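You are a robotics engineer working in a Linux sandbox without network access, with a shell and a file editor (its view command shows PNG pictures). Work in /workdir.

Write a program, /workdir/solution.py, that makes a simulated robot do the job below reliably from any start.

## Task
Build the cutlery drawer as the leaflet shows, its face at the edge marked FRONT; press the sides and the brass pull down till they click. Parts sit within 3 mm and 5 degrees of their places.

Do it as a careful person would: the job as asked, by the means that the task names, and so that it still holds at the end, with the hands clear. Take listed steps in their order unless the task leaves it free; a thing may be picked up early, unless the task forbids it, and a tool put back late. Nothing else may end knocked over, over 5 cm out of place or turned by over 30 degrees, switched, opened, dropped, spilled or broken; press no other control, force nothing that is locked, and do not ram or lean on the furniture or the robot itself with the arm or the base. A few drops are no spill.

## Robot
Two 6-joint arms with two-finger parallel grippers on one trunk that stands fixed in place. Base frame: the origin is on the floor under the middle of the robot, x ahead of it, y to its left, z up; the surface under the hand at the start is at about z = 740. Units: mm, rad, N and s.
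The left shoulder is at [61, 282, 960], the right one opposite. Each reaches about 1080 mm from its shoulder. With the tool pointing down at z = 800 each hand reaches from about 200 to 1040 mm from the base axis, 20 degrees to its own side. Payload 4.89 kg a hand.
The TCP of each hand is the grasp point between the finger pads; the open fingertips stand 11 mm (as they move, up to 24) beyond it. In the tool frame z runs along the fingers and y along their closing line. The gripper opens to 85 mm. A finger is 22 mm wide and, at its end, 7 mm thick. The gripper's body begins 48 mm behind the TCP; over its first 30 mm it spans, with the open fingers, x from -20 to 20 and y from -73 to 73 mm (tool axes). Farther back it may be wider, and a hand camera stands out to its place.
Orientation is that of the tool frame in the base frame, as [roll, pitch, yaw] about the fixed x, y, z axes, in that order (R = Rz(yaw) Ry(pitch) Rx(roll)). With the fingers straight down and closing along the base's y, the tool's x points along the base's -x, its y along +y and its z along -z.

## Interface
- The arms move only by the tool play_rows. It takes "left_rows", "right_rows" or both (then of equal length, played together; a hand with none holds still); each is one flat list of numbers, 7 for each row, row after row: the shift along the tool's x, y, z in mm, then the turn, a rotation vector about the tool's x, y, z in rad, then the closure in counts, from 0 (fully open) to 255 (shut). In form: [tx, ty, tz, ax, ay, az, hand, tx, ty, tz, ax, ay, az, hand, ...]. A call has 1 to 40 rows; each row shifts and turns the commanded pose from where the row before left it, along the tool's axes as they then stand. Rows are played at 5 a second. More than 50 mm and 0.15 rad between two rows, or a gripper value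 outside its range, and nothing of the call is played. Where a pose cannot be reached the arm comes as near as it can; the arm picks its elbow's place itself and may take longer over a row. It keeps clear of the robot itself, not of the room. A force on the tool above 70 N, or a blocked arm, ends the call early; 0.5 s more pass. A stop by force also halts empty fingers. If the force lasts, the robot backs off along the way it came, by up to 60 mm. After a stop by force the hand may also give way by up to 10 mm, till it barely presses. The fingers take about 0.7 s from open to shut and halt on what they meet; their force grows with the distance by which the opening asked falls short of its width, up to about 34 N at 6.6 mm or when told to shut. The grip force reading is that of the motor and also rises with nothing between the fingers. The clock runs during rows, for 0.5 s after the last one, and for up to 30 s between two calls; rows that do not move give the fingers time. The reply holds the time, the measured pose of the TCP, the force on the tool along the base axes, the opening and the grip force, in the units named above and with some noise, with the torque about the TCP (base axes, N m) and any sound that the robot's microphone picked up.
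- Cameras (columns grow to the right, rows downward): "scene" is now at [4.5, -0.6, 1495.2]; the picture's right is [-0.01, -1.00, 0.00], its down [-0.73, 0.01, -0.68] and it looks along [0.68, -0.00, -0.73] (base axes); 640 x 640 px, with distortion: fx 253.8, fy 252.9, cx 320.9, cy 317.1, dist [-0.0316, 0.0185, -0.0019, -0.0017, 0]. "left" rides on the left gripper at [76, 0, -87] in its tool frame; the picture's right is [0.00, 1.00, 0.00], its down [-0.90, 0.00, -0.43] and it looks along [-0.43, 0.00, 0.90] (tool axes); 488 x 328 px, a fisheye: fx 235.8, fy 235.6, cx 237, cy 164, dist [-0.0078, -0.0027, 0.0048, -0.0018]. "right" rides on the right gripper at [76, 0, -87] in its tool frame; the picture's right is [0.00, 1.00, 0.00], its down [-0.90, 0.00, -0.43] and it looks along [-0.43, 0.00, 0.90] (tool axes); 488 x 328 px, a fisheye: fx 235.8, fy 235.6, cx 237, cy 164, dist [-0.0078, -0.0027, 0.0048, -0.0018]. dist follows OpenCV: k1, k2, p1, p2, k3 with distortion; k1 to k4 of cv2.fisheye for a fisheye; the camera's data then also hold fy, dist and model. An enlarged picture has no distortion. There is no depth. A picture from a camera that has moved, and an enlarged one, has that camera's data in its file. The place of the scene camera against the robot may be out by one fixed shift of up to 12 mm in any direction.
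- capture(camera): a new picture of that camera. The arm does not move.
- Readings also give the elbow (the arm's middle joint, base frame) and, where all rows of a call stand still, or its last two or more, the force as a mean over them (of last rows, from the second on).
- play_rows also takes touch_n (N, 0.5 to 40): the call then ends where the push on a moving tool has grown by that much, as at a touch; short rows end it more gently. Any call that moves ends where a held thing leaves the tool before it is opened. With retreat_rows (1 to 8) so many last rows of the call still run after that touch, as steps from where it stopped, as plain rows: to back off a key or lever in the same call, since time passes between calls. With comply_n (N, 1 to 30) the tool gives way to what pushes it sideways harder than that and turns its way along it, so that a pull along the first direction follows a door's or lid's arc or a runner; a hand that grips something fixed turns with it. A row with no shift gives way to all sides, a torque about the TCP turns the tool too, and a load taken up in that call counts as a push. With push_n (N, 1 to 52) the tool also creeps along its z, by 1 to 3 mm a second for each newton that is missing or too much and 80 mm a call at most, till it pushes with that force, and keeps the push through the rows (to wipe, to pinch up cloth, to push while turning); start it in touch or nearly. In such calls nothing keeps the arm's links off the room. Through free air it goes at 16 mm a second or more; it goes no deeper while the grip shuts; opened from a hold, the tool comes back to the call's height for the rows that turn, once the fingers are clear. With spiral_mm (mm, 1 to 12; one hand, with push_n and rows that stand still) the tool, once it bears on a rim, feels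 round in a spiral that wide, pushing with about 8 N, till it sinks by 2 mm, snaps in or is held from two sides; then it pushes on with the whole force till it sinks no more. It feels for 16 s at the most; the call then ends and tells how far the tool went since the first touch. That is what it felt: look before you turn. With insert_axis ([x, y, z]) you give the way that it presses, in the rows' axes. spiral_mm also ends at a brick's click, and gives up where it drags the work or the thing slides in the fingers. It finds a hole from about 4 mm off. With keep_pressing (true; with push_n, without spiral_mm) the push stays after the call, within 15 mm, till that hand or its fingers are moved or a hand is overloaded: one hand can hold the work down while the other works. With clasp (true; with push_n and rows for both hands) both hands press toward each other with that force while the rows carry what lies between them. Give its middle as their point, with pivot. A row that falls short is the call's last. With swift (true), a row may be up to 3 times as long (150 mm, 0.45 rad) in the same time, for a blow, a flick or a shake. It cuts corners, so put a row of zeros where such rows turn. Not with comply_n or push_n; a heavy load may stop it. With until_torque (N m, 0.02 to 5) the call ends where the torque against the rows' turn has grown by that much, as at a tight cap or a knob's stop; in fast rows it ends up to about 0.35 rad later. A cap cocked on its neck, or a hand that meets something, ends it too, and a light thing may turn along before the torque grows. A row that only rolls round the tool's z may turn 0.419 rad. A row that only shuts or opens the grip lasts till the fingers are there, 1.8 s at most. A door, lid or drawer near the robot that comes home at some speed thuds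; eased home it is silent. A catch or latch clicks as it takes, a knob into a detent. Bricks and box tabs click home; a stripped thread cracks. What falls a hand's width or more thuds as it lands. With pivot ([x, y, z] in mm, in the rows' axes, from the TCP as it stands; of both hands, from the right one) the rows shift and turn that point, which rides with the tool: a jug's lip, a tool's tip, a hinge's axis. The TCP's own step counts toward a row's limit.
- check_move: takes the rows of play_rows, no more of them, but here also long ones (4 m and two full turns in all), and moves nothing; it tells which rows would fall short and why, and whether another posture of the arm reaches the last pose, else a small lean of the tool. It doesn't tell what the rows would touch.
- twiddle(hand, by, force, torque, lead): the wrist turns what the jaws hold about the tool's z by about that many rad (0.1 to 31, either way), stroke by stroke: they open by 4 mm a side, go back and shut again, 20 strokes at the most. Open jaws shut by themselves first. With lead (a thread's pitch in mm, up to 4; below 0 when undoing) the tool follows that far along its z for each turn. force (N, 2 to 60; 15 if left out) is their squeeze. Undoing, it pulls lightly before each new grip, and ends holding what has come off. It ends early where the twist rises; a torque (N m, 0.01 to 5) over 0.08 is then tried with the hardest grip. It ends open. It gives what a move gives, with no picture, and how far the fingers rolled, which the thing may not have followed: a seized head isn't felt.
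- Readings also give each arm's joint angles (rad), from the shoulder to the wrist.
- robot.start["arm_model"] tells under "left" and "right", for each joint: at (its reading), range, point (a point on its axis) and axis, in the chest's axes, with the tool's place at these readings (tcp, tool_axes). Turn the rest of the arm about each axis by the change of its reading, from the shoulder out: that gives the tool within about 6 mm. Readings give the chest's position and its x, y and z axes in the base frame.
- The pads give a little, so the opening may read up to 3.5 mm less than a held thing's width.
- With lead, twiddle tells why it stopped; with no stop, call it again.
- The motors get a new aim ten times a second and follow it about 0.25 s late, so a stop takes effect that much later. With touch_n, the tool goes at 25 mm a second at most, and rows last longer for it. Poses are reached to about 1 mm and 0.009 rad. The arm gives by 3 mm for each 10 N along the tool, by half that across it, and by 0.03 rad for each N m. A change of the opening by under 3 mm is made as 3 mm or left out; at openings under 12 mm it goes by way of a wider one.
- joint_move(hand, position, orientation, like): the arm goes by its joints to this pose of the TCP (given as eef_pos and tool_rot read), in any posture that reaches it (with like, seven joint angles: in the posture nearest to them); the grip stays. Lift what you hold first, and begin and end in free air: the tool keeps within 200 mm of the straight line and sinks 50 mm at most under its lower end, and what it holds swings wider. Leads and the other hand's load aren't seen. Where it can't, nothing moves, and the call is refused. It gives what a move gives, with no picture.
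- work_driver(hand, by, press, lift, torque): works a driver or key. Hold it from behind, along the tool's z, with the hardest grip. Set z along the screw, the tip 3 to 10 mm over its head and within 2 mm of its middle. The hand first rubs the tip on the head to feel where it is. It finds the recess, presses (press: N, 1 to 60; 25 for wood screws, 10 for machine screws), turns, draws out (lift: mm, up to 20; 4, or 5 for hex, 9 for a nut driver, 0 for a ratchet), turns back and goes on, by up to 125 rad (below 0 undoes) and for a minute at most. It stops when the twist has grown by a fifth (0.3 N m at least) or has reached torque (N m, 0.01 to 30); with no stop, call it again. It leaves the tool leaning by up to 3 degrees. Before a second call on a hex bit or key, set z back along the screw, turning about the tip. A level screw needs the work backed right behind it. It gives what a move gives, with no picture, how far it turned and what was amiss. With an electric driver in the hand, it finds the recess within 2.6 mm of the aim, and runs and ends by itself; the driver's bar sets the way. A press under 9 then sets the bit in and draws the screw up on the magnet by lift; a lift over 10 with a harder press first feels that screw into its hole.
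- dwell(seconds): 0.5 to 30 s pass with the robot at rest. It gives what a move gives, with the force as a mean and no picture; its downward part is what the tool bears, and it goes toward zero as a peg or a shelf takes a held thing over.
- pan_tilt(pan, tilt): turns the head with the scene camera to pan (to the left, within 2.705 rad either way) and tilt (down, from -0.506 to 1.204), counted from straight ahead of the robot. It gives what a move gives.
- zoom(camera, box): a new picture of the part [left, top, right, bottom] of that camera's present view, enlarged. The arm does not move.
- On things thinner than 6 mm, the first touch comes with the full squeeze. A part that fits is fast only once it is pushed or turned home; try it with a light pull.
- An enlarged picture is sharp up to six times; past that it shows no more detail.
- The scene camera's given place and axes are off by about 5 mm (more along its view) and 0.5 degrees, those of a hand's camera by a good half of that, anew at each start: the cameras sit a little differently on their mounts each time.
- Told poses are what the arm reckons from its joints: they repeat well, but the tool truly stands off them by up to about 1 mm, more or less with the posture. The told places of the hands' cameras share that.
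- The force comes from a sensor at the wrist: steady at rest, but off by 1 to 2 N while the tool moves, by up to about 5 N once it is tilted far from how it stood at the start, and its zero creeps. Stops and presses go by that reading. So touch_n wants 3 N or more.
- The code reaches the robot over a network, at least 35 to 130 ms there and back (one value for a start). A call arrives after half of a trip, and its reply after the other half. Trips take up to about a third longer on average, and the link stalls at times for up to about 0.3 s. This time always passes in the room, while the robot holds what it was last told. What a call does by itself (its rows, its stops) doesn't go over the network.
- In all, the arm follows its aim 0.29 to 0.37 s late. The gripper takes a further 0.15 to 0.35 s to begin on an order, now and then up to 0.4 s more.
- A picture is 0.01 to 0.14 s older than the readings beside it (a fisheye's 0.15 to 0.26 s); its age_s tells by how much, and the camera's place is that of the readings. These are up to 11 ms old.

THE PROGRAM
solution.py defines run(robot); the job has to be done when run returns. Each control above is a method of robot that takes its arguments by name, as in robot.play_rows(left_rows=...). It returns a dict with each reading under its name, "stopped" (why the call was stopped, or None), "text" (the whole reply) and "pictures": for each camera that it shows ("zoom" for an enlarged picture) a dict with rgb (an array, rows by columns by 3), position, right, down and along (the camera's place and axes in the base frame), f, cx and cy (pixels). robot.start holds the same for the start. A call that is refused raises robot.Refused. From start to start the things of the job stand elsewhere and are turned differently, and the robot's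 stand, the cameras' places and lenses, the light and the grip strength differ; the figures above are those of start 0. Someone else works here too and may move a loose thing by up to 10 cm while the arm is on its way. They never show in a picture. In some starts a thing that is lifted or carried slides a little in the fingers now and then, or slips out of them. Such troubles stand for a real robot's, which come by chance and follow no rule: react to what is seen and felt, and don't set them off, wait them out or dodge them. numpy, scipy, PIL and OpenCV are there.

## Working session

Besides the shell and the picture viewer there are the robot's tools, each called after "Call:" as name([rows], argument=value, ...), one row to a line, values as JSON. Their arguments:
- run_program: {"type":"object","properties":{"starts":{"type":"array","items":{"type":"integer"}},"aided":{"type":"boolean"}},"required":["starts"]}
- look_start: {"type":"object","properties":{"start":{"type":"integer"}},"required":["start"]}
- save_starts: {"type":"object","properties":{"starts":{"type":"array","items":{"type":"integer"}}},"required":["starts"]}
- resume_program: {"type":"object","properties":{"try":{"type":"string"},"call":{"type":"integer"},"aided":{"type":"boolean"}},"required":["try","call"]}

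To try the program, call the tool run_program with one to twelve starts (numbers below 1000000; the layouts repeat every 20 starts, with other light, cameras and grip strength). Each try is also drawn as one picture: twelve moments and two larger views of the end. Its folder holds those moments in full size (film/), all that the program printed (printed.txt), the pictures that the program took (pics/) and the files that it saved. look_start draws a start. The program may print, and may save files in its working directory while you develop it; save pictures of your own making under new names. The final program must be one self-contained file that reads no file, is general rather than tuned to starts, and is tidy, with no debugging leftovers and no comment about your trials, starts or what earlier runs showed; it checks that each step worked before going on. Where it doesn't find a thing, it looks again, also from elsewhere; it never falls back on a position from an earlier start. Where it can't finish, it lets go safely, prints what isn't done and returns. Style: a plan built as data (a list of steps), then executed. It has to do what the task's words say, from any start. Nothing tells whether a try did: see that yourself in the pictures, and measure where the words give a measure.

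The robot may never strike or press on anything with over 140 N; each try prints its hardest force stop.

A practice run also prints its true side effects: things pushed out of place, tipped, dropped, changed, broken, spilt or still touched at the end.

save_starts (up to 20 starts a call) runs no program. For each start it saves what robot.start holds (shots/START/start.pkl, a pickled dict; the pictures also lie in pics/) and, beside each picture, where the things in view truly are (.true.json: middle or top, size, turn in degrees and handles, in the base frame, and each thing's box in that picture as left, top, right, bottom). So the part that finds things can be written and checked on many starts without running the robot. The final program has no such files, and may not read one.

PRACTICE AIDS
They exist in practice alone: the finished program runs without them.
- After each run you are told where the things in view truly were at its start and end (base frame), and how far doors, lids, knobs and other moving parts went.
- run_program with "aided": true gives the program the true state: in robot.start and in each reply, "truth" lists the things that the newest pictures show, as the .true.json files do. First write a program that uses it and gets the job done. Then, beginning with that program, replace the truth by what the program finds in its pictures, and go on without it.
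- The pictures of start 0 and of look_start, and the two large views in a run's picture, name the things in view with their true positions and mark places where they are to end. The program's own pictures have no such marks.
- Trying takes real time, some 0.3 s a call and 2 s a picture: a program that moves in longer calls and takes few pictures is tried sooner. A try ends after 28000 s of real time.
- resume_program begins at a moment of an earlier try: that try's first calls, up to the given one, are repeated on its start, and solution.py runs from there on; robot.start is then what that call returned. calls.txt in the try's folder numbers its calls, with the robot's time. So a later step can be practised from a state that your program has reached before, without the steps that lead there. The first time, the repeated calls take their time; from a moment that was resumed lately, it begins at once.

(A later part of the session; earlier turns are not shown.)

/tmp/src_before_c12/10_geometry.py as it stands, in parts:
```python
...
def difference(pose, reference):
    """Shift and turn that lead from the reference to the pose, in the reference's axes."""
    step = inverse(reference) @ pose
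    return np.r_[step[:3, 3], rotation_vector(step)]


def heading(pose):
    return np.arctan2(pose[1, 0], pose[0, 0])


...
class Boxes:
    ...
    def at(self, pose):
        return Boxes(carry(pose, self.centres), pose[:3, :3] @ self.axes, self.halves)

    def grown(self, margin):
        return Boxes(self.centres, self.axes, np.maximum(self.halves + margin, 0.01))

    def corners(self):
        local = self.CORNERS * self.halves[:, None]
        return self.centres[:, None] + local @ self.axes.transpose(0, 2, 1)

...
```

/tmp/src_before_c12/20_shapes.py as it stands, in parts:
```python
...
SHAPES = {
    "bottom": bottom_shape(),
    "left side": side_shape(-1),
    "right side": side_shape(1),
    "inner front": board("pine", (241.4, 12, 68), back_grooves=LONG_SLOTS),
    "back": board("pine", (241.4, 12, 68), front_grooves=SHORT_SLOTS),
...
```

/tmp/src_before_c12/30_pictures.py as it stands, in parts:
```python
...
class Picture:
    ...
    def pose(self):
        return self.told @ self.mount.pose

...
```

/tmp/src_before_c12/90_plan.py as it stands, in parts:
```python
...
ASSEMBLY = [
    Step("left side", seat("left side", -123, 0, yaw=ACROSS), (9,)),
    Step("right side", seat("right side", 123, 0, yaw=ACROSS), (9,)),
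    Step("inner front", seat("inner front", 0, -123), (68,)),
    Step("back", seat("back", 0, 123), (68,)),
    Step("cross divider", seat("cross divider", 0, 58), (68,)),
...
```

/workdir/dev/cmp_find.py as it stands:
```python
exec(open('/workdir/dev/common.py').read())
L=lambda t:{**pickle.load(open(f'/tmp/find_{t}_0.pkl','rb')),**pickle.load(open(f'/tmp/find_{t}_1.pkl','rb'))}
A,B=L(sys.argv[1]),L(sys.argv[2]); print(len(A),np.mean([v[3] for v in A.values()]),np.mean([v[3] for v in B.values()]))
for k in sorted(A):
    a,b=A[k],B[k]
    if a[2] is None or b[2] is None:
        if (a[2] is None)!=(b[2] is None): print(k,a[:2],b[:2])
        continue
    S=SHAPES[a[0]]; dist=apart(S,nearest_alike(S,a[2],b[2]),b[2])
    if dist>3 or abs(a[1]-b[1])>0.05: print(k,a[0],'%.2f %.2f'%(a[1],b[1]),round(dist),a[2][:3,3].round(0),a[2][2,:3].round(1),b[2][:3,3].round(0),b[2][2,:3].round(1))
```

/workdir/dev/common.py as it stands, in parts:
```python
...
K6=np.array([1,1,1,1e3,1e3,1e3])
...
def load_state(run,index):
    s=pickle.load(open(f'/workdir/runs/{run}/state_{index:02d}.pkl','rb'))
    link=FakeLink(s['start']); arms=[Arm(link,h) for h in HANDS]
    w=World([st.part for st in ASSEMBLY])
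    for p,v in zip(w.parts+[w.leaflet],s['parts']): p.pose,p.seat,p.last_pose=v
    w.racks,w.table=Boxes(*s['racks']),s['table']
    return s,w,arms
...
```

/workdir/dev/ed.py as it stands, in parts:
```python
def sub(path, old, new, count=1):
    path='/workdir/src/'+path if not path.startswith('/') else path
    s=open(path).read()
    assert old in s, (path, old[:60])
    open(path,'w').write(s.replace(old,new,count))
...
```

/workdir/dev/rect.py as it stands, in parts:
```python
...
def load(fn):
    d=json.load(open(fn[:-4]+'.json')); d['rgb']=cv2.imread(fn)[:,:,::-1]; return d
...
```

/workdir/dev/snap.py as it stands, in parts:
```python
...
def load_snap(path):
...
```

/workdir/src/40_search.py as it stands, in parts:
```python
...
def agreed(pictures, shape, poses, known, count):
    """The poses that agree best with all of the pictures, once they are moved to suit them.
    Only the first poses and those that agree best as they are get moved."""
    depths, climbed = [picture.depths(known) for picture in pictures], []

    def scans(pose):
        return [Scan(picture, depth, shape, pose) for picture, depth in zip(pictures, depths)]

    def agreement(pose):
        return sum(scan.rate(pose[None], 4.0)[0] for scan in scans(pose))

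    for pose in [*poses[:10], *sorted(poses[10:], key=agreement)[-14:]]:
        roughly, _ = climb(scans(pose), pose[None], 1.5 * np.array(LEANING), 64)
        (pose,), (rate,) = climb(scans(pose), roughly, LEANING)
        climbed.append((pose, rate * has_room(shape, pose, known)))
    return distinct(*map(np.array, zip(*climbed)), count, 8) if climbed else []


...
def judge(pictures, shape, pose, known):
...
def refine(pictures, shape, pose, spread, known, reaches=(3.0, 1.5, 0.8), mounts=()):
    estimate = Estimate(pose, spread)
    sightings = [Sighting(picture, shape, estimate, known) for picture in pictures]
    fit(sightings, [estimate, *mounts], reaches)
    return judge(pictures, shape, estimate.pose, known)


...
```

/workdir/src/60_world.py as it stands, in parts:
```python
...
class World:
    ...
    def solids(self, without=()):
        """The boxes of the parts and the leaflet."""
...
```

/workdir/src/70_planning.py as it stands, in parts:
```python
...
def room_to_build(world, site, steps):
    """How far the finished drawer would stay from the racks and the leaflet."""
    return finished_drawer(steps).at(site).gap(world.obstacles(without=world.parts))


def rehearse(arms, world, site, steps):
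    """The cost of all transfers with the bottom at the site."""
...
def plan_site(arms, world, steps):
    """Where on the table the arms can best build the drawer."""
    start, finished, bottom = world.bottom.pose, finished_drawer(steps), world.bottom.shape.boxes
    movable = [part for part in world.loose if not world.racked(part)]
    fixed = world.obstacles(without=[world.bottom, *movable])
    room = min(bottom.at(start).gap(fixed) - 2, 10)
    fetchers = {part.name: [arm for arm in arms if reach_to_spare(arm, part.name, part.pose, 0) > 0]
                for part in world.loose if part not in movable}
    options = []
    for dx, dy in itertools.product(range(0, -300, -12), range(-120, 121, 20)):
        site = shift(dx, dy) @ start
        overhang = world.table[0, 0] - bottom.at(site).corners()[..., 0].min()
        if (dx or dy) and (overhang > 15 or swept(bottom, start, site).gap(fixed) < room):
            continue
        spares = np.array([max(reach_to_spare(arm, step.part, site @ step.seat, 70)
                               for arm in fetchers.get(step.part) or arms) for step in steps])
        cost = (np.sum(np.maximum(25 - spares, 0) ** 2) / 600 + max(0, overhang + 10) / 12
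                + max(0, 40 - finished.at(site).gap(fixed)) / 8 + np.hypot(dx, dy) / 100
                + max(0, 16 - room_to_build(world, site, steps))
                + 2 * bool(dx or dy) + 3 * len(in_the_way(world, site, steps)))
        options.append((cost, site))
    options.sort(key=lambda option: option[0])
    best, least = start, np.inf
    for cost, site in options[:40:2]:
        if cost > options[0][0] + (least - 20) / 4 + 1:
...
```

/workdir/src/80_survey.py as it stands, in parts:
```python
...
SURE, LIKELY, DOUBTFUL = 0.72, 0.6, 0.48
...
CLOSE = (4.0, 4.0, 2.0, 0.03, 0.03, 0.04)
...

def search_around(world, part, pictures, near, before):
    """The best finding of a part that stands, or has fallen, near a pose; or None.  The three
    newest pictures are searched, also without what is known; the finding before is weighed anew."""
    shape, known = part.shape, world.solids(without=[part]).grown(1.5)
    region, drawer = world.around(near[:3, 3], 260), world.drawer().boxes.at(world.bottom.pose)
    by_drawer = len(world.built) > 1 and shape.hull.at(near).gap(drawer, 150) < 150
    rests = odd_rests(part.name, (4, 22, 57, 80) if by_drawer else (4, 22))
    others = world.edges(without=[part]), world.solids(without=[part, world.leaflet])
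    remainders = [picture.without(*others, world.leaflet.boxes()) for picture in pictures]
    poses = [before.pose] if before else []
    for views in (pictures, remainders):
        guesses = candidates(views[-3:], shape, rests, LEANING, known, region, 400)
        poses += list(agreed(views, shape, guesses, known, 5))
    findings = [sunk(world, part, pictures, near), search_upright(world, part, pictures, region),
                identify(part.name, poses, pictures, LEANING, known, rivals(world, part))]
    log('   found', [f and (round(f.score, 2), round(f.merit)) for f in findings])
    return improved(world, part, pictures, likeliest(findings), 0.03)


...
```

```bash
cd /workdir && export OMP_NUM_THREADS=1 OPENBLAS_NUM_THREADS=1 && cat > dev/t_site3.py <<'E'
exec(open('/workdir/dev/snap.py').read())
import os
seen=set()
for r in [r for r in sorted(os.listdir('/workdir/runs'),reverse=True) if r[:3] in ('023','024','025','026','027','028') and os.path.exists(f'/workdir/runs/{r}/state_02.pkl') and os.path.exists(f'/workdir/runs/{r}/state_01.pkl')]:
    L=int(r.split('start')[1])%20
    if L in seen: continue
    s1,w1,arms=load_state(r,1); _,w2,_=load_state(r,2)
    if any(p.pose is None for p in w1.parts): continue
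    seen.add(L)
    site=plan_site(arms,w1,ASSEMBLY)
    face=SHAPES['face'].hull.at(site@ASSEMBLY[10].seat).corners()[0][:,0]
    print(L,r,'table',w1.table[0,0],'start',w1.bottom.pose[:2,3].round(),'yaw %.0f'%np.degrees(heading(site)),'move',(site-w1.bottom.pose)[:2,3],'edge: bottom %.0f face mid %.0f'%(SHAPES['bottom'].hull.at(site).corners()[...,0].min()-w1.table[0,0],face.mean()-w1.table[0,0]),'room %.0f'%room_to_build(w1,site,ASSEMBLY),'rehearse %.0f'%rehearse(arms,w1,site,ASSEMBLY),flush=True)
E
python3 dev/t_site3.py | sort -n > /tmp/site_a.txt; cat /tmp/site_a.txt; ls /tmp/find_new4*
```

```text
0 028_start20 table 552.0 start [843.  30.] yaw -90 move [-144.  -20.] edge: bottom 11 face mid 2 room 40 rehearse 20
1 028_start21 table 602.0 start [853.  54.] yaw 90 move [-120.    0.] edge: bottom -4 face mid 276 room 40 rehearse 43
2 028_start22 table 502.0 start [ 631. -107.] yaw -8 move [0. 0.] edge: bottom -19 face mid 108 room 20 rehearse 18
3 028_start23 table 602.0 start [887. -49.] yaw 178 move [-156.  -40.] edge: bottom -6 face mid 134 room 26 rehearse 27
4 028_start24 table 602.0 start [ 835. -102.] yaw -92 move [-96.   0.] edge: bottom -3 face mid -9 room 14 rehearse 18
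5 028_start25 table 502.0 start [803. -21.] yaw -87 move [-120.  -20.] edge: bottom 39 face mid 36 room 40 rehearse 14
6 028_start26 table 502.0 start [770. -72.] yaw -83 move [-96. -20.] edge: bottom 22 face mid 28 room 37 rehearse 22
7 028_start27 table 452.0 start [609.  91.] yaw -90 move [  0. -20.] edge: bottom 22 face mid 12 room 38 rehearse 13
8 028_start28 table 552.0 start [695. -77.] yaw 98 move [  0. -20.] edge: bottom -10 face mid 286 room 21 rehearse 13
9 028_start29 table 452.0 start [688. 104.] yaw -94 move [-24. -40.] edge: bottom 69 face mid 67 room 40 rehearse 20
10 023_start150 table 452.0 start [736.  32.] yaw 93 move [-96. -20.] edge: bottom 47 face mid 333 room 27 rehearse 16
11 027_start191 table 452.0 start [700.  65.] yaw -83 move [-48.   0.] edge: bottom 50 face mid 56 room 29 rehearse 15
12 026_start172 table 452.0 start [ 629. -112.] yaw 178 move [-12. -20.] edge: bottom 30 face mid 170 room 19 rehearse 14
13 027_start193 table 602.0 start [805. -12.] yaw 84 move [-60.   0.] edge: bottom -6 face mid 287 room 23 rehearse 50
14 026_start174 table 552.0 start [754. -77.] yaw -95 move [-48.  20.] edge: bottom 9 face mid 9 room 21 rehearse 16
15 027_start195 table 552.0 start [783. -28.] yaw -100 move [-60.  20.] edge: bottom 16 face mid 28 room 21 rehearse 14
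16 027_start196 table 452.0 start [708. -55.] yaw -87 move [-36. -20.] edge: bottom 78 face mid 75 room 28 rehearse 14
17 026_start177 table 552.0 start [806.   4.] yaw 93 move [-108.  -40.] edge: bottom 4 face mid 291 room 22 rehearse 27
19 026_start179 table 452.0 start [734.  30.] yaw -175 move [-120.  -40.] edge: bottom 20 face mid 148 room 34 rehearse 14
/tmp/find_new4_0.pkl
/tmp/find_new4_1.pkl
```

```bash
cd /workdir && export OMP_NUM_THREADS=1 OPENBLAS_NUM_THREADS=1 && python3 - <<'E'
import pickle
A={**pickle.load(open('/tmp/find_new3_0.pkl','rb')),**pickle.load(open('/tmp/find_new3_1.pkl','rb'))}
B={**pickle.load(open('/tmp/find_new4_0.pkl','rb')),**pickle.load(open('/tmp/find_new4_1.pkl','rb'))}
for k in B:
    if k not in A: print(k,B[k][0],round(B[k][1],2),B[k][2][:3,3].round(),B[k][2][2,:3].round(2))
E
python3 dev/cmp_find.py new3 new4; python3 - <<'E'
exec(open('/workdir/dev/ed.py').read())
sub('70_planning.py',"itertools.product(range(0, -300, -12), range(-120, 121, 20))","itertools.product(range(48, -300, -12), range(-120, 121, 20))")
sub('70_planning.py',"/ 600 + max(0, overhang + 10) / 12","/ 600 + max(0, overhang + 70) / 18")
E
python3 dev/t_site3.py | sort -n > /tmp/site_b.txt; cat /tmp/site_b.txt
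```

```text
030_start28:193 left side 0.85 [825. 173. 773.] [ 0.   -0.99  0.14]
030_start28:197 left side 0.88 [825. 173. 773.] [ 0.   -0.99  0.14]
030_start28:203 left side 0.88 [825. 173. 773.] [ 0.   -0.99  0.14]
030_start28:228 left side 0.84 [825. 173. 773.] [ 0.   -0.99  0.14]
030_start28:232 left side 0.87 [825. 173. 773.] [ 0.   -0.99  0.14]
030_start28:217 left side 0.89 [817. 163. 806.] [-0.05  0.99  0.13]
107 17.217005334308414 18.99932199933628
028_start23:654 short divider 0.82 0.82 8 [780.  69. 742.] [-0.  1. -0.] [774.  69. 747.] [-0.  1. -0.]
028_start23:658 short divider 0.88 0.89 5 [779.  69. 742.] [-0.  1. -0.] [776.  69. 746.] [0. 1. 0.]
028_start24:141 left side 0.77 0.43 313 [760.  54. 781.] [ 0.  -0.4  0.9] [743.  61. 857.] [0.3 0.4 0.9]
028_start25:791 face 0.24 0.24 5 [726. 100. 853.] [ 0.2 -1.   0. ] [728.  98. 854.] [ 0.2 -1.   0. ]
028_start25:795 face 0.16 0.18 8 [518. 143. 896.] [-0.7 -0.2 -0.6] [517. 141. 894.] [-0.7 -0.2 -0.6]
028_start27:691 short divider 0.56 0.55 27 [522.  65. 829.] [-0.  0.  1.] [548.  67. 822.] [-0.   0.1  1. ]
028_start27:695 short divider 0.42 0.42 28 [522.  65. 828.] [0. 0. 1.] [548.  67. 822.] [-0.   0.1  1. ]
028_start27:703 short divider 0.49 0.48 74 [520.  10. 828.] [-0.1  0.1  1. ] [585.  12. 816.] [-0.1 -0.   1. ]
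028_start29:488 short divider 0.49 0.53 157 [752. 128. 799.] [-0.4  0.9 -0.1] [685.  15. 790.] [0. 0. 1.]
028_start29:492 short divider 0.49 0.51 3 [756. 130. 789.] [-0.3  0.9 -0.1] [757. 129. 790.] [-0.3  1.  -0. ]
028_start29:500 short divider 0.43 0.42 139 [755. 130. 786.] [-0.5  0.5  0.7] [645. 119. 786.] [-0.1  0.   1. ]
0 028_start20 table 552.0 start [843.  30.] yaw -90 move [-132.  -20.] edge: bottom 23 face mid 14 room 40 rehearse 20
1 028_start21 table 602.0 start [853.  54.] yaw 90 move [-120.    0.] edge: bottom -4 face mid 276 room 40 rehearse 43
2 028_start22 table 502.0 start [ 631. -107.] yaw -8 move [0. 0.] edge: bottom -19 face mid 108 room 20 rehearse 18
3 028_start23 table 602.0 start [887. -49.] yaw 178 move [-156.  -40.] edge: bottom -6 face mid 134 room 26 rehearse 27
4 028_start24 table 602.0 start [ 835. -102.] yaw -92 move [-96.   0.] edge: bottom -3 face mid -9 room 14 rehearse 18
5 028_start25 table 502.0 start [803. -21.] yaw -87 move [-96. -20.] edge: bottom 63 face mid 60 room 40 rehearse 15
6 028_start26 table 502.0 start [770. -72.] yaw -83 move [-96. -20.] edge: bottom 22 face mid 28 room 37 rehearse 22
7 028_start27 table 452.0 start [609.  91.] yaw -90 move [ 12. -20.] edge: bottom 34 face mid 24 room 38 rehearse 13
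8 028_start28 table 552.0 start [695. -77.] yaw 98 move [  0. -20.] edge: bottom -10 face mid 286 room 21 rehearse 13
9 028_start29 table 452.0 start [688. 104.] yaw -94 move [-24. -40.] edge: bottom 69 face mid 67 room 40 rehearse 20
10 023_start150 table 452.0 start [736.  32.] yaw 93 move [-72. -20.] edge: bottom 71 face mid 357 room 28 rehearse 16
11 027_start191 table 452.0 start [700.  65.] yaw -83 move [-24.   0.] edge: bottom 74 face mid 80 room 28 rehearse 17
12 026_start172 table 452.0 start [ 629. -112.] yaw 178 move [ 24. -20.] edge: bottom 66 face mid 206 room 18 rehearse 15
13 027_start193 table 602.0 start [805. -12.] yaw 84 move [-60.   0.] edge: bottom -6 face mid 287 room 23 rehearse 50
14 026_start174 table 552.0 start [754. -77.] yaw -95 move [-72.   0.] edge: bottom -15 face mid -15 room 40 rehearse 16
15 027_start195 table 552.0 start [783. -28.] yaw -100 move [-72.  20.] edge: bottom 4 face mid 16 room 23 rehearse 14
16 027_start196 table 452.0 start [708. -55.] yaw -87 move [-36. -20.] edge: bottom 78 face mid 75 room 28 rehearse 14
17 026_start177 table 552.0 start [806.   4.] yaw 93 move [-108.  -40.] edge: bottom 4 face mid 291 room 22 rehearse 27
19 026_start179 table 452.0 start [734.  30.] yaw -175 move [-48. -20.] edge: bottom 92 face mid 220 room 17 rehearse 16
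```

```bash
cd /workdir && export OMP_NUM_THREADS=1 OPENBLAS_NUM_THREADS=1 && python3 - <<'E'
exec(open('/workdir/dev/ed.py').read())
sub('70_planning.py',"/ 600 + max(0, overhang + 70) / 18","/ 600 + max(0, overhang + 75) ** 2 / 1300")
sub('40_search.py',"[*poses[:10], *sorted(poses[10:], key=agreement)[-14:]]","[*poses[:20], *sorted(poses[20:], key=agreement)[-14:]]")
sub('80_survey.py','''def search_around(world, part, pictures, near, before):
    """The best finding of a part that stands, or has fallen, near a pose; or None.  The three
    newest pictures are searched, also without what is known; the finding before is weighed anew."""
''','''def refit_neighbours(world, pictures, place):
    """Fit the loose parts round a place anew: what has fallen there may have pushed them."""
    for part in world.loose:
        if np.linalg.norm(part.pose[:2, 3] - place[:2]) < 200:
            known = world.solids(without=[part]).grown(1.5)
            finding = refine(pictures, part.shape, part.pose, CLOSE, known, (5.0, 2.5, 1.2, 0.8))
            if finding.score > max(LIKELY, judge(pictures, part.shape, part.pose, known).score + 0.1):
                part.pose = finding.pose


def search_around(world, part, pictures, near, before):
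    """The best finding of a part that stands, or has fallen, near a pose; or None.  The newest
    pictures are searched, also without what is known, and the finding before is weighed anew."""
    refit_neighbours(world, pictures, near[:3, 3])
''')
E
(python3 dev/t_site3.py | sort -n > /tmp/site_b.txt &) ; python3 - <<'E'
exec(open('/workdir/dev/snap.py').read())
for run,seq in pickle.load(open('/workdir/data/findset.pkl','rb')):
    n=seq[0]
    d,w,part,pics=load_snap(f'{run}:{n}'); b={p:p.pose for p in w.loose}
    refit_neighbours(w,pics,d['last'][:3,3])
    for p in b:
        if p.pose is not b[p]:
            known=w.solids(without=[p]).grown(1.5)
            print(run,n,part.name,'|',p.name,(difference(p.pose,b[p])*K6).round(1),'%.2f -> %.2f'%(judge(pics,p.shape,b[p],known).score,judge(pics,p.shape,p.pose,known).score))
E
cat /tmp/site_b.txt
```

```text
023_start120 219 cross divider | long divider [  0.9   0.3  -0.5 -18.9   1.8   0.3] 0.68 -> 0.81
023_start120 219 cross divider | long divider [  1.3   0.4  -1.  -27.5   1.2  -0.6] 0.67 -> 0.85
023_start120 219 cross divider | long divider [  0.3  -0.3  -0.7 -42.3   1.7  -1.4] 0.69 -> 0.80
023_start133 121 right side | long divider [ -1.2  -1.    2.  -51.6   4.6  -2.9] 0.66 -> 0.87
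023_start133 121 right side | long divider [ -1.1  -0.9   1.6 -38.6   7.2   2.2] 0.62 -> 0.81
028_start20 187 back | face [  1.5  -6.    4.3 -13.   -9.9   2.7] 0.34 -> 0.69
028_start22 112 right side | long divider [ -1.1   0.1  -0.8  24.  -11.2  -5.1] 0.66 -> 0.87
028_start22 112 right side | long divider [ -0.3  -1.1  -1.5 -36.4  13.2  -7.3] 0.71 -> 0.81
028_start22 321 long divider | short divider [ 2.6  1.3  1.7  7.3 -8.6  0.3] 0.53 -> 0.69
028_start22 342 long divider | pull [-0.2  0.2 -1.5 13.1 12.4 -8.3] 0.53 -> 0.71
028_start24 95 cross divider | back [ 0.3  1.   0.8 26.3 -3.2 -2.1] 0.69 -> 0.85
028_start24 95 cross divider | face [ 0.  -0.1  1.  -4.9  0.6 -0.6] 0.59 -> 0.75
028_start25 716 short divider | pull [  0.7  -0.2  -0.6 -20.5   0.6  -4.1] 0.62 -> 0.76
028_start26 57 cross divider | right side [ 0.8  0.1 -0.4 -0.3  0.8 -7.6] 0.54 -> 0.76
028_start26 139 left side | right side [-0.1 -0.2  0.8  3.1  2.  -7.2] 0.72 -> 0.87
028_start26 256 inner front | back [-1.  -1.   0.4  3.3  4.5  2.6] 0.68 -> 0.81
028_start26 344 cross divider | short divider [ -2.1  -0.9   0.  -19.9  -0.3   1.5] 0.62 -> 0.72
028_start29 88 left side | long divider [ 2.   1.2  2.4 17.3 -7.5  2.5] 0.67 -> 0.83
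028_start29 88 left side | short divider [ 1.5  0.9 -0.4 -9.3  8.6  4.4] 0.58 -> 0.77
028_start29 143 right side | inner front [ 0.3  0.9  0.1 12.7 -4.4 -5.2] 0.67 -> 0.85
028_start29 143 right side | back [ 0.3  0.7  0.1  5.8 -3.3 -4.7] 0.67 -> 0.82
028_start29 143 right side | face [ 0.4  0.7 -0.   0.9  1.8  0.1] 0.68 -> 0.83
030_start28 193 left side | long divider [ -0.7  -2.   -2.5 -28.4  24.6  -9.3] 0.67 -> 0.82
030_start28 193 left side | short divider [ -1.1  -0.4   0.1 -46.1  15.4   7. ] 0.56 -> 0.67
030_start28 228 left side | long divider [ -1.3  -2.1  -2.5 -32.7  23.6  -8.2] 0.70 -> 0.81
```

```bash
cd /workdir; ls; ls runs | tail -5; wc -l src/*; cat /tmp/site_a.txt | tail -30; echo ------; cat /tmp/site_b.txt | tail -30; ps aux | grep python | head
```

```text
__pycache__
data
dev
log.txt
pics
runs
shots
solution.py
src
start0
028_start27
028_start28
028_start29
029_start23
030_start28
    22 src/00_head.py
   169 src/10_geometry.py
   139 src/20_shapes.py
   270 src/30_pictures.py
   243 src/40_search.py
   227 src/50_arm.py
   160 src/60_world.py
   432 src/70_planning.py
   114 src/75_cell.py
   421 src/80_survey.py
   306 src/85_skills.py
    33 src/90_plan.py
   189 src/95_run.py
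  2725 total
0 028_start20 table 552.0 start [843.  30.] yaw -90 move [-144.  -20.] edge: bottom 11 face mid 2 room 40 rehearse 20
1 028_start21 table 602.0 start [853.  54.] yaw 90 move [-120.    0.] edge: bottom -4 face mid 276 room 40 rehearse 43
2 028_start22 table 502.0 start [ 631. -107.] yaw -8 move [0. 0.] edge: bottom -19 face mid 108 room 20 rehearse 18
3 028_start23 table 602.0 start [887. -49.] yaw 178 move [-156.  -40.] edge: bottom -6 face mid 134 room 26 rehearse 27
4 028_start24 table 602.0 start [ 835. -102.] yaw -92 move [-96.   0.] edge: bottom -3 face mid -9 room 14 rehearse 18
5 028_start25 table 502.0 start [803. -21.] yaw -87 move [-120.  -20.] edge: bottom 39 face mid 36 room 40 rehearse 14
6 028_start26 table 502.0 start [770. -72.] yaw -83 move [-96. -20.] edge: bottom 22 face mid 28 room 37 rehearse 22
7 028_start27 table 452.0 start [609.  91.] yaw -90 move [  0. -20.] edge: bottom 22 face mid 12 room 38 rehearse 13
8 028_start28 table 552.0 start [695. -77.] yaw 98 move [  0. -20.] edge: bottom -10 face mid 286 room 21 rehearse 13
9 028_start29 table 452.0 start [688. 104.] yaw -94 move [-24. -40.] edge: bottom 69 face mid 67 room 40 rehearse 20
10 023_start150 table 452.0 start [736.  32.] yaw 93 move [-96. -20.] edge: bottom 47 face mid 333 room 27 rehearse 16
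11 027_start191 table 452.0 start [700.  65.] yaw -83 move [-48.   0.] edge: bottom 50 face mid 56 room 29 rehearse 15
12 026_start172 table 452.0 start [ 629. -112.] yaw 178 move [-12. -20.] edge: bottom 30 face mid 170 room 19 rehearse 14
13 027_start193 table 602.0 start [805. -12.] yaw 84 move [-60.   0.] edge: bottom -6 face mid 287 room 23 rehearse 50
14 026_start174 table 552.0 start [754. -77.] yaw -95 move [-48.  20.] edge: bottom 9 face mid 9 room 21 rehearse 16
15 027_start195 table 552.0 start [783. -28.] yaw -100 move [-60.  20.] edge: bottom 16 face mid 28 room 21 rehearse 14
16 027_start196 table 452.0 start [708. -55.] yaw -87 move [-36. -20.] edge: bottom 78 face mid 75 room 28 rehearse 14
17 026_start177 table 552.0 start [806.   4.] yaw 93 move [-108.  -40.] edge: bottom 4 face mid 291 room 22 rehearse 27
19 026_start179 table 452.0 start [734.  30.] yaw -175 move [-120.  -40.] edge: bottom 20 face mid 148 room 34 rehearse 14
------
agent    10662  0.0  0.0   4320  2596 ?        S    11:48   0:00 grep python
```

```bash
cd /workdir; cat dev/final.sh; cat dev/build.sh
```

```text
#!/bin/bash
cd /workdir; cat src/[0-9]*.py | grep -v '^ *log(' | sed -e :a -e '/^\n*$/{$d;N;ba' -e '}' > solution.py; python3 -m py_compile solution.py
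#!/bin/bash
# usage: build.sh [extra files appended]
cd /workdir; cat src/[0-9]*.py "$@" > solution.py; python3 -m py_compile solution.py
```

```bash
cd /workdir; cat src/00_head.py src/10_geometry.py src/20_shapes.py
```

```text
"""Build the cutlery drawer of the leaflet with two arms.

The parts are found by fitting their edges to the cameras' pictures.  Every grasp and every
way is planned against box models of the parts and of the gripper.  Lengths are in mm, angles
in rad, and a pose is a 4 x 4 matrix in the robot's base frame.
"""
import copy
import itertools
from dataclasses import dataclass, replace
from functools import cached_property, lru_cache

import cv2
import numpy as np
from scipy.spatial.transform import Rotation

HANDS = ("left", "right")


class Setback(Exception):
    """Something did not go as planned; the step may be tried again."""


# ---------------------------------------------------------------------------------------------
# Poses and boxes
# ---------------------------------------------------------------------------------------------

X, Y, Z = np.eye(3)


def unit(v):
    return v / np.maximum(np.linalg.norm(v, axis=-1, keepdims=True), 1e-9)


def make_pose(place=(0, 0, 0), turn=(0, 0, 0)):
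    """The pose with this origin and this rotation vector."""
    pose = np.eye(4)
    pose[:3, :3] = cv2.Rodrigues(np.array(turn, float))[0]
    pose[:3, 3] = place
    return pose


def shift(x=0.0, y=0.0, z=0.0):
    pose = np.eye(4)
    pose[:3, 3] = x, y, z
    return pose


def spin(axis, angle):
    return make_pose(turn=np.asarray(axis) * angle)


def inverse(pose):
    out = np.eye(4)
    out[:3, :3] = pose[:3, :3].T
    out[:3, 3] = -pose[:3, :3].T @ pose[:3, 3]
    return out


def carry(pose, points):
    """Points of a pose's own frame, in the frame that the pose is given in."""
    return np.asarray(points) @ pose[:3, :3].T + pose[:3, 3]


def rotation_vector(pose):
    return Rotation.from_matrix(pose[:3, :3]).as_rotvec()


def difference(pose, reference):
    """Shift and turn that lead from the reference to the pose, in the reference's axes."""
    step = inverse(reference) @ pose
    return np.r_[step[:3, 3], rotation_vector(step)]


def heading(pose):
    return np.arctan2(pose[1, 0], pose[0, 0])


def wrap(angle):
    return (angle + np.pi) % (2 * np.pi) - np.pi


def moved_to(pose, place):
    out = pose.copy()
    out[:3, 3] = place
    return out


def level(pose):
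    """The pose without its tilt."""
    return shift(*pose[:3, 3]) @ spin(Z, heading(pose))


def within(region, points):
    """Which points lie over the rectangle, given by its least and its greatest x and y."""
    return np.all((points[..., :2] > region[0]) & (points[..., :2] < region[1]), -1)


class Boxes:
    """A set of oriented boxes."""

    CORNERS = np.array(list(itertools.product((-1.0, 1.0), repeat=3)))

    def __init__(self, centres=(), axes=(), halves=()):
        self.centres = np.reshape(centres, (-1, 3))
        self.axes = np.reshape(axes, (-1, 3, 3))
        self.halves = np.reshape(halves, (-1, 3))

    @classmethod
    def spans(cls, *spans):
        """Boxes given as (x0, x1, y0, y1, z0, z1)."""
        ends = np.array(spans, float).reshape(-1, 3, 2)
        return cls(ends.mean(2), np.tile(np.eye(3), (len(ends), 1, 1)), np.ptp(ends, axis=2) / 2)

    @classmethod
    def bars(cls, starts, ends, widths, depths, side=X):
        """Boxes that run from the starts to the ends; their depth lies toward the side."""
        starts, ends = np.array(starts, float), np.array(ends, float)
        along = unit(ends - starts)
        across = unit(np.cross(along, side))
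        halves = np.broadcast_arrays(np.linalg.norm(ends - starts, axis=1), widths, depths)
        return cls((starts + ends) / 2, np.stack([along, across, np.cross(along, across)], 2),
                   np.transpose(halves) / 2)

    def __len__(self):
        return len(self.centres)

    def __add__(self, other):
        return Boxes(np.r_[self.centres, other.centres], np.r_[self.axes, other.axes],
                     np.r_[self.halves, other.halves])

    def __getitem__(self, which):
        return Boxes(self.centres[which], self.axes[which], self.halves[which])

    def at(self, pose):
        return Boxes(carry(pose, self.centres), pose[:3, :3] @ self.axes, self.halves)

    def grown(self, margin):
        return Boxes(self.centres, self.axes, np.maximum(self.halves + margin, 0.01))

    def corners(self):
        local = self.CORNERS * self.halves[:, None]
        return self.centres[:, None] + local @ self.axes.transpose(0, 2, 1)

    def extents(self):
        """Half sizes along the axes of the frame."""
        return (np.abs(self.axes) @ self.halves[..., None])[..., 0]

    def lowest(self):
        return (self.centres - self.extents())[:, 2].min()

    def gap(self, other, enough=40.0):
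        """A lower bound on the distance to the other boxes; negative where they overlap."""
        apart = (np.abs(self.centres[:, None] - other.centres)
                 - self.extents()[:, None] - other.extents()).max(2)
        i, j = np.nonzero(apart < enough)
        if not len(i):
            return enough
        a, b = self.axes[i].transpose(0, 2, 1), other.axes[j].transpose(0, 2, 1)
        crossed = unit(np.cross(a[:, :, None], b[:, None]).reshape(-1, 9, 3))
        lines = np.concatenate([a, b, crossed], 1)
        gaps = (np.abs(lines @ (self.centres[i] - other.centres[j])[..., None])
                - np.abs(lines @ self.axes[i]) @ self.halves[i][..., None]
                - np.abs(lines @ other.axes[j]) @ other.halves[j][..., None])[..., 0]
        gaps[np.linalg.norm(lines, axis=2) < 0.5] = -np.inf
        return min(gaps.max(1).min(), enough)

    def contain(self, points):
        """Which of the points lie inside a box."""
        local = ((points[:, None] - self.centres)[:, :, None] @ self.axes)[:, :, 0]
        return (np.abs(local) < self.halves).all(2).any(1)

    def depths(self, eye, rays):
        """How far each ray, a unit vector from the eye, goes till it meets a box."""
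        depths = np.full(len(rays), np.inf)
        offsets = self.centres - eye
        misses = (offsets ** 2).sum(1) - np.maximum(rays @ offsets.T, 0) ** 2
        i, j = np.nonzero(misses < (self.halves ** 2).sum(1))
        start = -(offsets[:, None] @ self.axes)[:, 0][j]
        ways = (rays[i, None] @ self.axes[j])[:, 0]
        ways[np.abs(ways) < 1e-9] = 1e-9
        first, second = (-self.halves[j] - start) / ways, (self.halves[j] - start) / ways
        enters, leaves = np.minimum(first, second).max(1), np.maximum(first, second).min(1)
        met = (enters < leaves) & (enters > 0)
        np.minimum.at(depths, i[met], enters[met])
        return depths

    def hide(self, eye, points):
        """Which of the points the boxes hide from the eye."""
        return self.depths(eye, unit(points - eye)) < np.linalg.norm(points - eye, axis=1)


# ---------------------------------------------------------------------------------------------
# The parts.  Each has x along its length, y across it and z up, about its middle.
# ---------------------------------------------------------------------------------------------

HALF_TURN = {"x": spin(X, np.pi), "y": spin(Y, np.pi), "z": spin(Z, np.pi)}


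@dataclass
class Edges:
    """Points on a shape's edges.  The normals of the two faces that meet there are as long as
    these faces are wide.  Details are the edges that tell the shape from its likes."""
    points: np.ndarray
    tangents: np.ndarray
    normals: np.ndarray
    details: np.ndarray

    def __getitem__(self, which):
        return Edges(*(values[which] for values in vars(self).values()))

    def __add__(self, other):
        return Edges(*map(np.concatenate, zip(vars(self).values(), vars(other).values())))

    def at(self, pose):
        turn = pose[:3, :3].T
        return Edges(carry(pose, self.points), self.tangents @ turn, self.normals @ turn,
                     self.details)


def convex_edges(solid, cuts, spacing):
    """The outer edges of what is left of the solid boxes once the cuts are taken away."""
    boxes = solid + cuts
    points, axes, owners = [], [], []
    for owner, (centre, half) in enumerate(zip(boxes.centres, boxes.halves)):
        for axis, signs in itertools.product(range(3), itertools.product((-1, 1), repeat=2)):
            count = max(int(2 * half[axis] / spacing), 2 * int(half[axis] > 1.2))
            for along in (np.arange(count) + 0.5) / max(count, 1) * 2 - 1:
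                points.append(centre + half * np.roll([along, *signs], axis))
                axes.append(np.roll(np.eye(3), -axis, 0))
                owners.append(owner)
    points, axes, owners = np.array(points), np.array(axes), np.array(owners)
    sides = np.array(list(itertools.product((-1.0, 1.0), repeat=2)))
    probes = [points + 0.1 * side @ axes[:, 1:] for side in sides]
    filled = np.array([solid.contain(probe) & ~cuts.contain(probe) for probe in probes]).T
    widths = np.maximum(2 * axes[:, [2, 1]] @ boxes.halves[owners][..., None], 4)
    normals = -sides[filled.argmax(1)][:, :, None] * axes[:, 1:] * widths
    return Edges(points, axes[:, 0], normals, owners > 0)[filled.sum(1) == 1]


def hole_rim(centre, radius):
    angles = np.linspace(0, 2 * np.pi, 12, endpoint=False)
    outward = np.c_[np.cos(angles), np.sin(angles), 0 * angles]
    return Edges(centre + radius * outward, np.cross(Z, outward),
                 np.tile(2 * radius * Z, (12, 2, 1)), np.ones(12, bool))


class Shape:
    """A kind of part: its colour, its solid boxes, the boxes to hold it by, its edges, the half
    turns that leave it alike and, if it clicks home, the places on its top to press on."""

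    def __init__(self, colour, size, solid=None, cuts=(), alike="", spacing=4.0, catches=()):
        self.colour, self.half, self.catches = colour, np.array(size) / 2, catches
        self.hull = self.holds = Boxes(np.zeros(3), np.eye(3), self.half)
        self.boxes = self.hull if solid is None else Boxes.spans(*solid)
        self.edges = convex_edges(self.boxes, Boxes.spans(*cuts), spacing)
        self.symmetries = [np.eye(4)] + [HALF_TURN[axis] for axis in alike]


def grooves(size, side, places, width, depth):
    _, y, z = np.array(size) / 2
    return [(x - width / 2, x + width / 2, side * y, side * (y - depth), -z, z) for x in places]


def board(colour, size, front_grooves=(), back_grooves=(), alike="y"):
    """A board whose corners are tapered to lead it into its grooves."""
    cuts = grooves(size, -1, front_grooves, 8.6, 4) + grooves(size, 1, back_grooves, 8.6, 4)
    shape = Shape(colour, size, cuts=cuts, alike=alike, spacing=3.0)
    points = shape.edges.points
    inside = shape.half - np.abs(points)
    near_end, near_top = np.clip(1 - inside[:, 0] / 10, 0, 1), np.clip(1 - inside[:, 2] / 8, 0, 1)
    points[:, 0] -= np.sign(points[:, 0]) * 2.0 * near_end * near_top
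    points[:, 1] *= 1 - 1.4 / shape.half[1] * near_end * near_top
    return shape


def side_shape(inner_face):
    size = (270, 14, 68)
    dowels = [(x - 3.5, x + 3.5, -3.5, 3.5, -43, -34) for x in (-100, 100)]
    return Shape("pine", size, [(-135, 135, -7, 7, -34, 34), *dowels],
                 grooves(size, inner_face, (-123, 58, 123), 12.6, 5), spacing=3.0,
                 catches=((0, 0), (-100, 0), (100, 0)))


def bottom_shape():
    shape = Shape("pine", (260, 270, 12), alike="z")
    for x, y in itertools.product((-123, 123), (-100, 100)):
        shape.edges += hole_rim((x, y, 6), 4.3)
    return shape


def face_shape():
    hooks = [(side * 95, side * 115, *span) for side in (-1, 1)
             for span in ((9.5, 32.5, 29.5, 31.5), (29, 32.5, 9.5, 29.5))]
    shape = Shape("white", (290, 19, 95), [(-145, 145, -9.5, 9.5, -47.5, 47.5), *hooks],
                  [(-26, 26, -9.5, 9.5, 44.5, 47.5)], spacing=3.0)
    shape.holds += Boxes.spans(*((x - 10, x + 10, 9.5, 32.5, 9.5, 31.5) for x in (-105, 105)))
    return shape


def till_shape():
    walls = [(-114, 114, side * 23, side * 28, -7, 11) for side in (-1, 1)]
    walls += [(x - 3, x + 3, -23, 23, -7, 11) for x in (-111, 0, 111)]
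    shape = Shape("pine", (228, 56, 22), [(-114, 114, -28, 28, -11, -7), *walls], alike="z")
    shape.holds = shape.hull + shape.boxes[[1, 2, 4]]
    return shape


def pull_shape():
    legs = [(-25, 25, y - 1.5, y + 1.5, -8, 5) for y in (-19.5, -3, 19.5)]
    return Shape("brass", (50, 42, 16), [(-25, 25, -21, 21, 5, 8), *legs],
                 [(-25, 25, -4.6, -3.6, 7.6, 8)], spacing=2.0, catches=((0, 9), (0, 7)))


LONG_SLOTS, SHORT_SLOTS = (-58, 0, 58), (-38.7, 38.7)
SHAPES = {
    "bottom": bottom_shape(),
    "left side": side_shape(-1),
    "right side": side_shape(1),
    "inner front": board("pine", (241.4, 12, 68), back_grooves=LONG_SLOTS),
    "back": board("pine", (241.4, 12, 68), front_grooves=SHORT_SLOTS),
    "cross divider": board("walnut", (241.4, 12, 45), LONG_SLOTS, SHORT_SLOTS),
    "long divider": board("walnut", (176.4, 8, 45), alike="xyz"),
    "short divider": board("walnut", (60.4, 8, 45), alike="xyz"),
    "face": face_shape(),
    "pull": pull_shape(),
    "till": till_shape(),
    "leaflet": Shape("white", (430, 4, 305), spacing=8.0),
}
```

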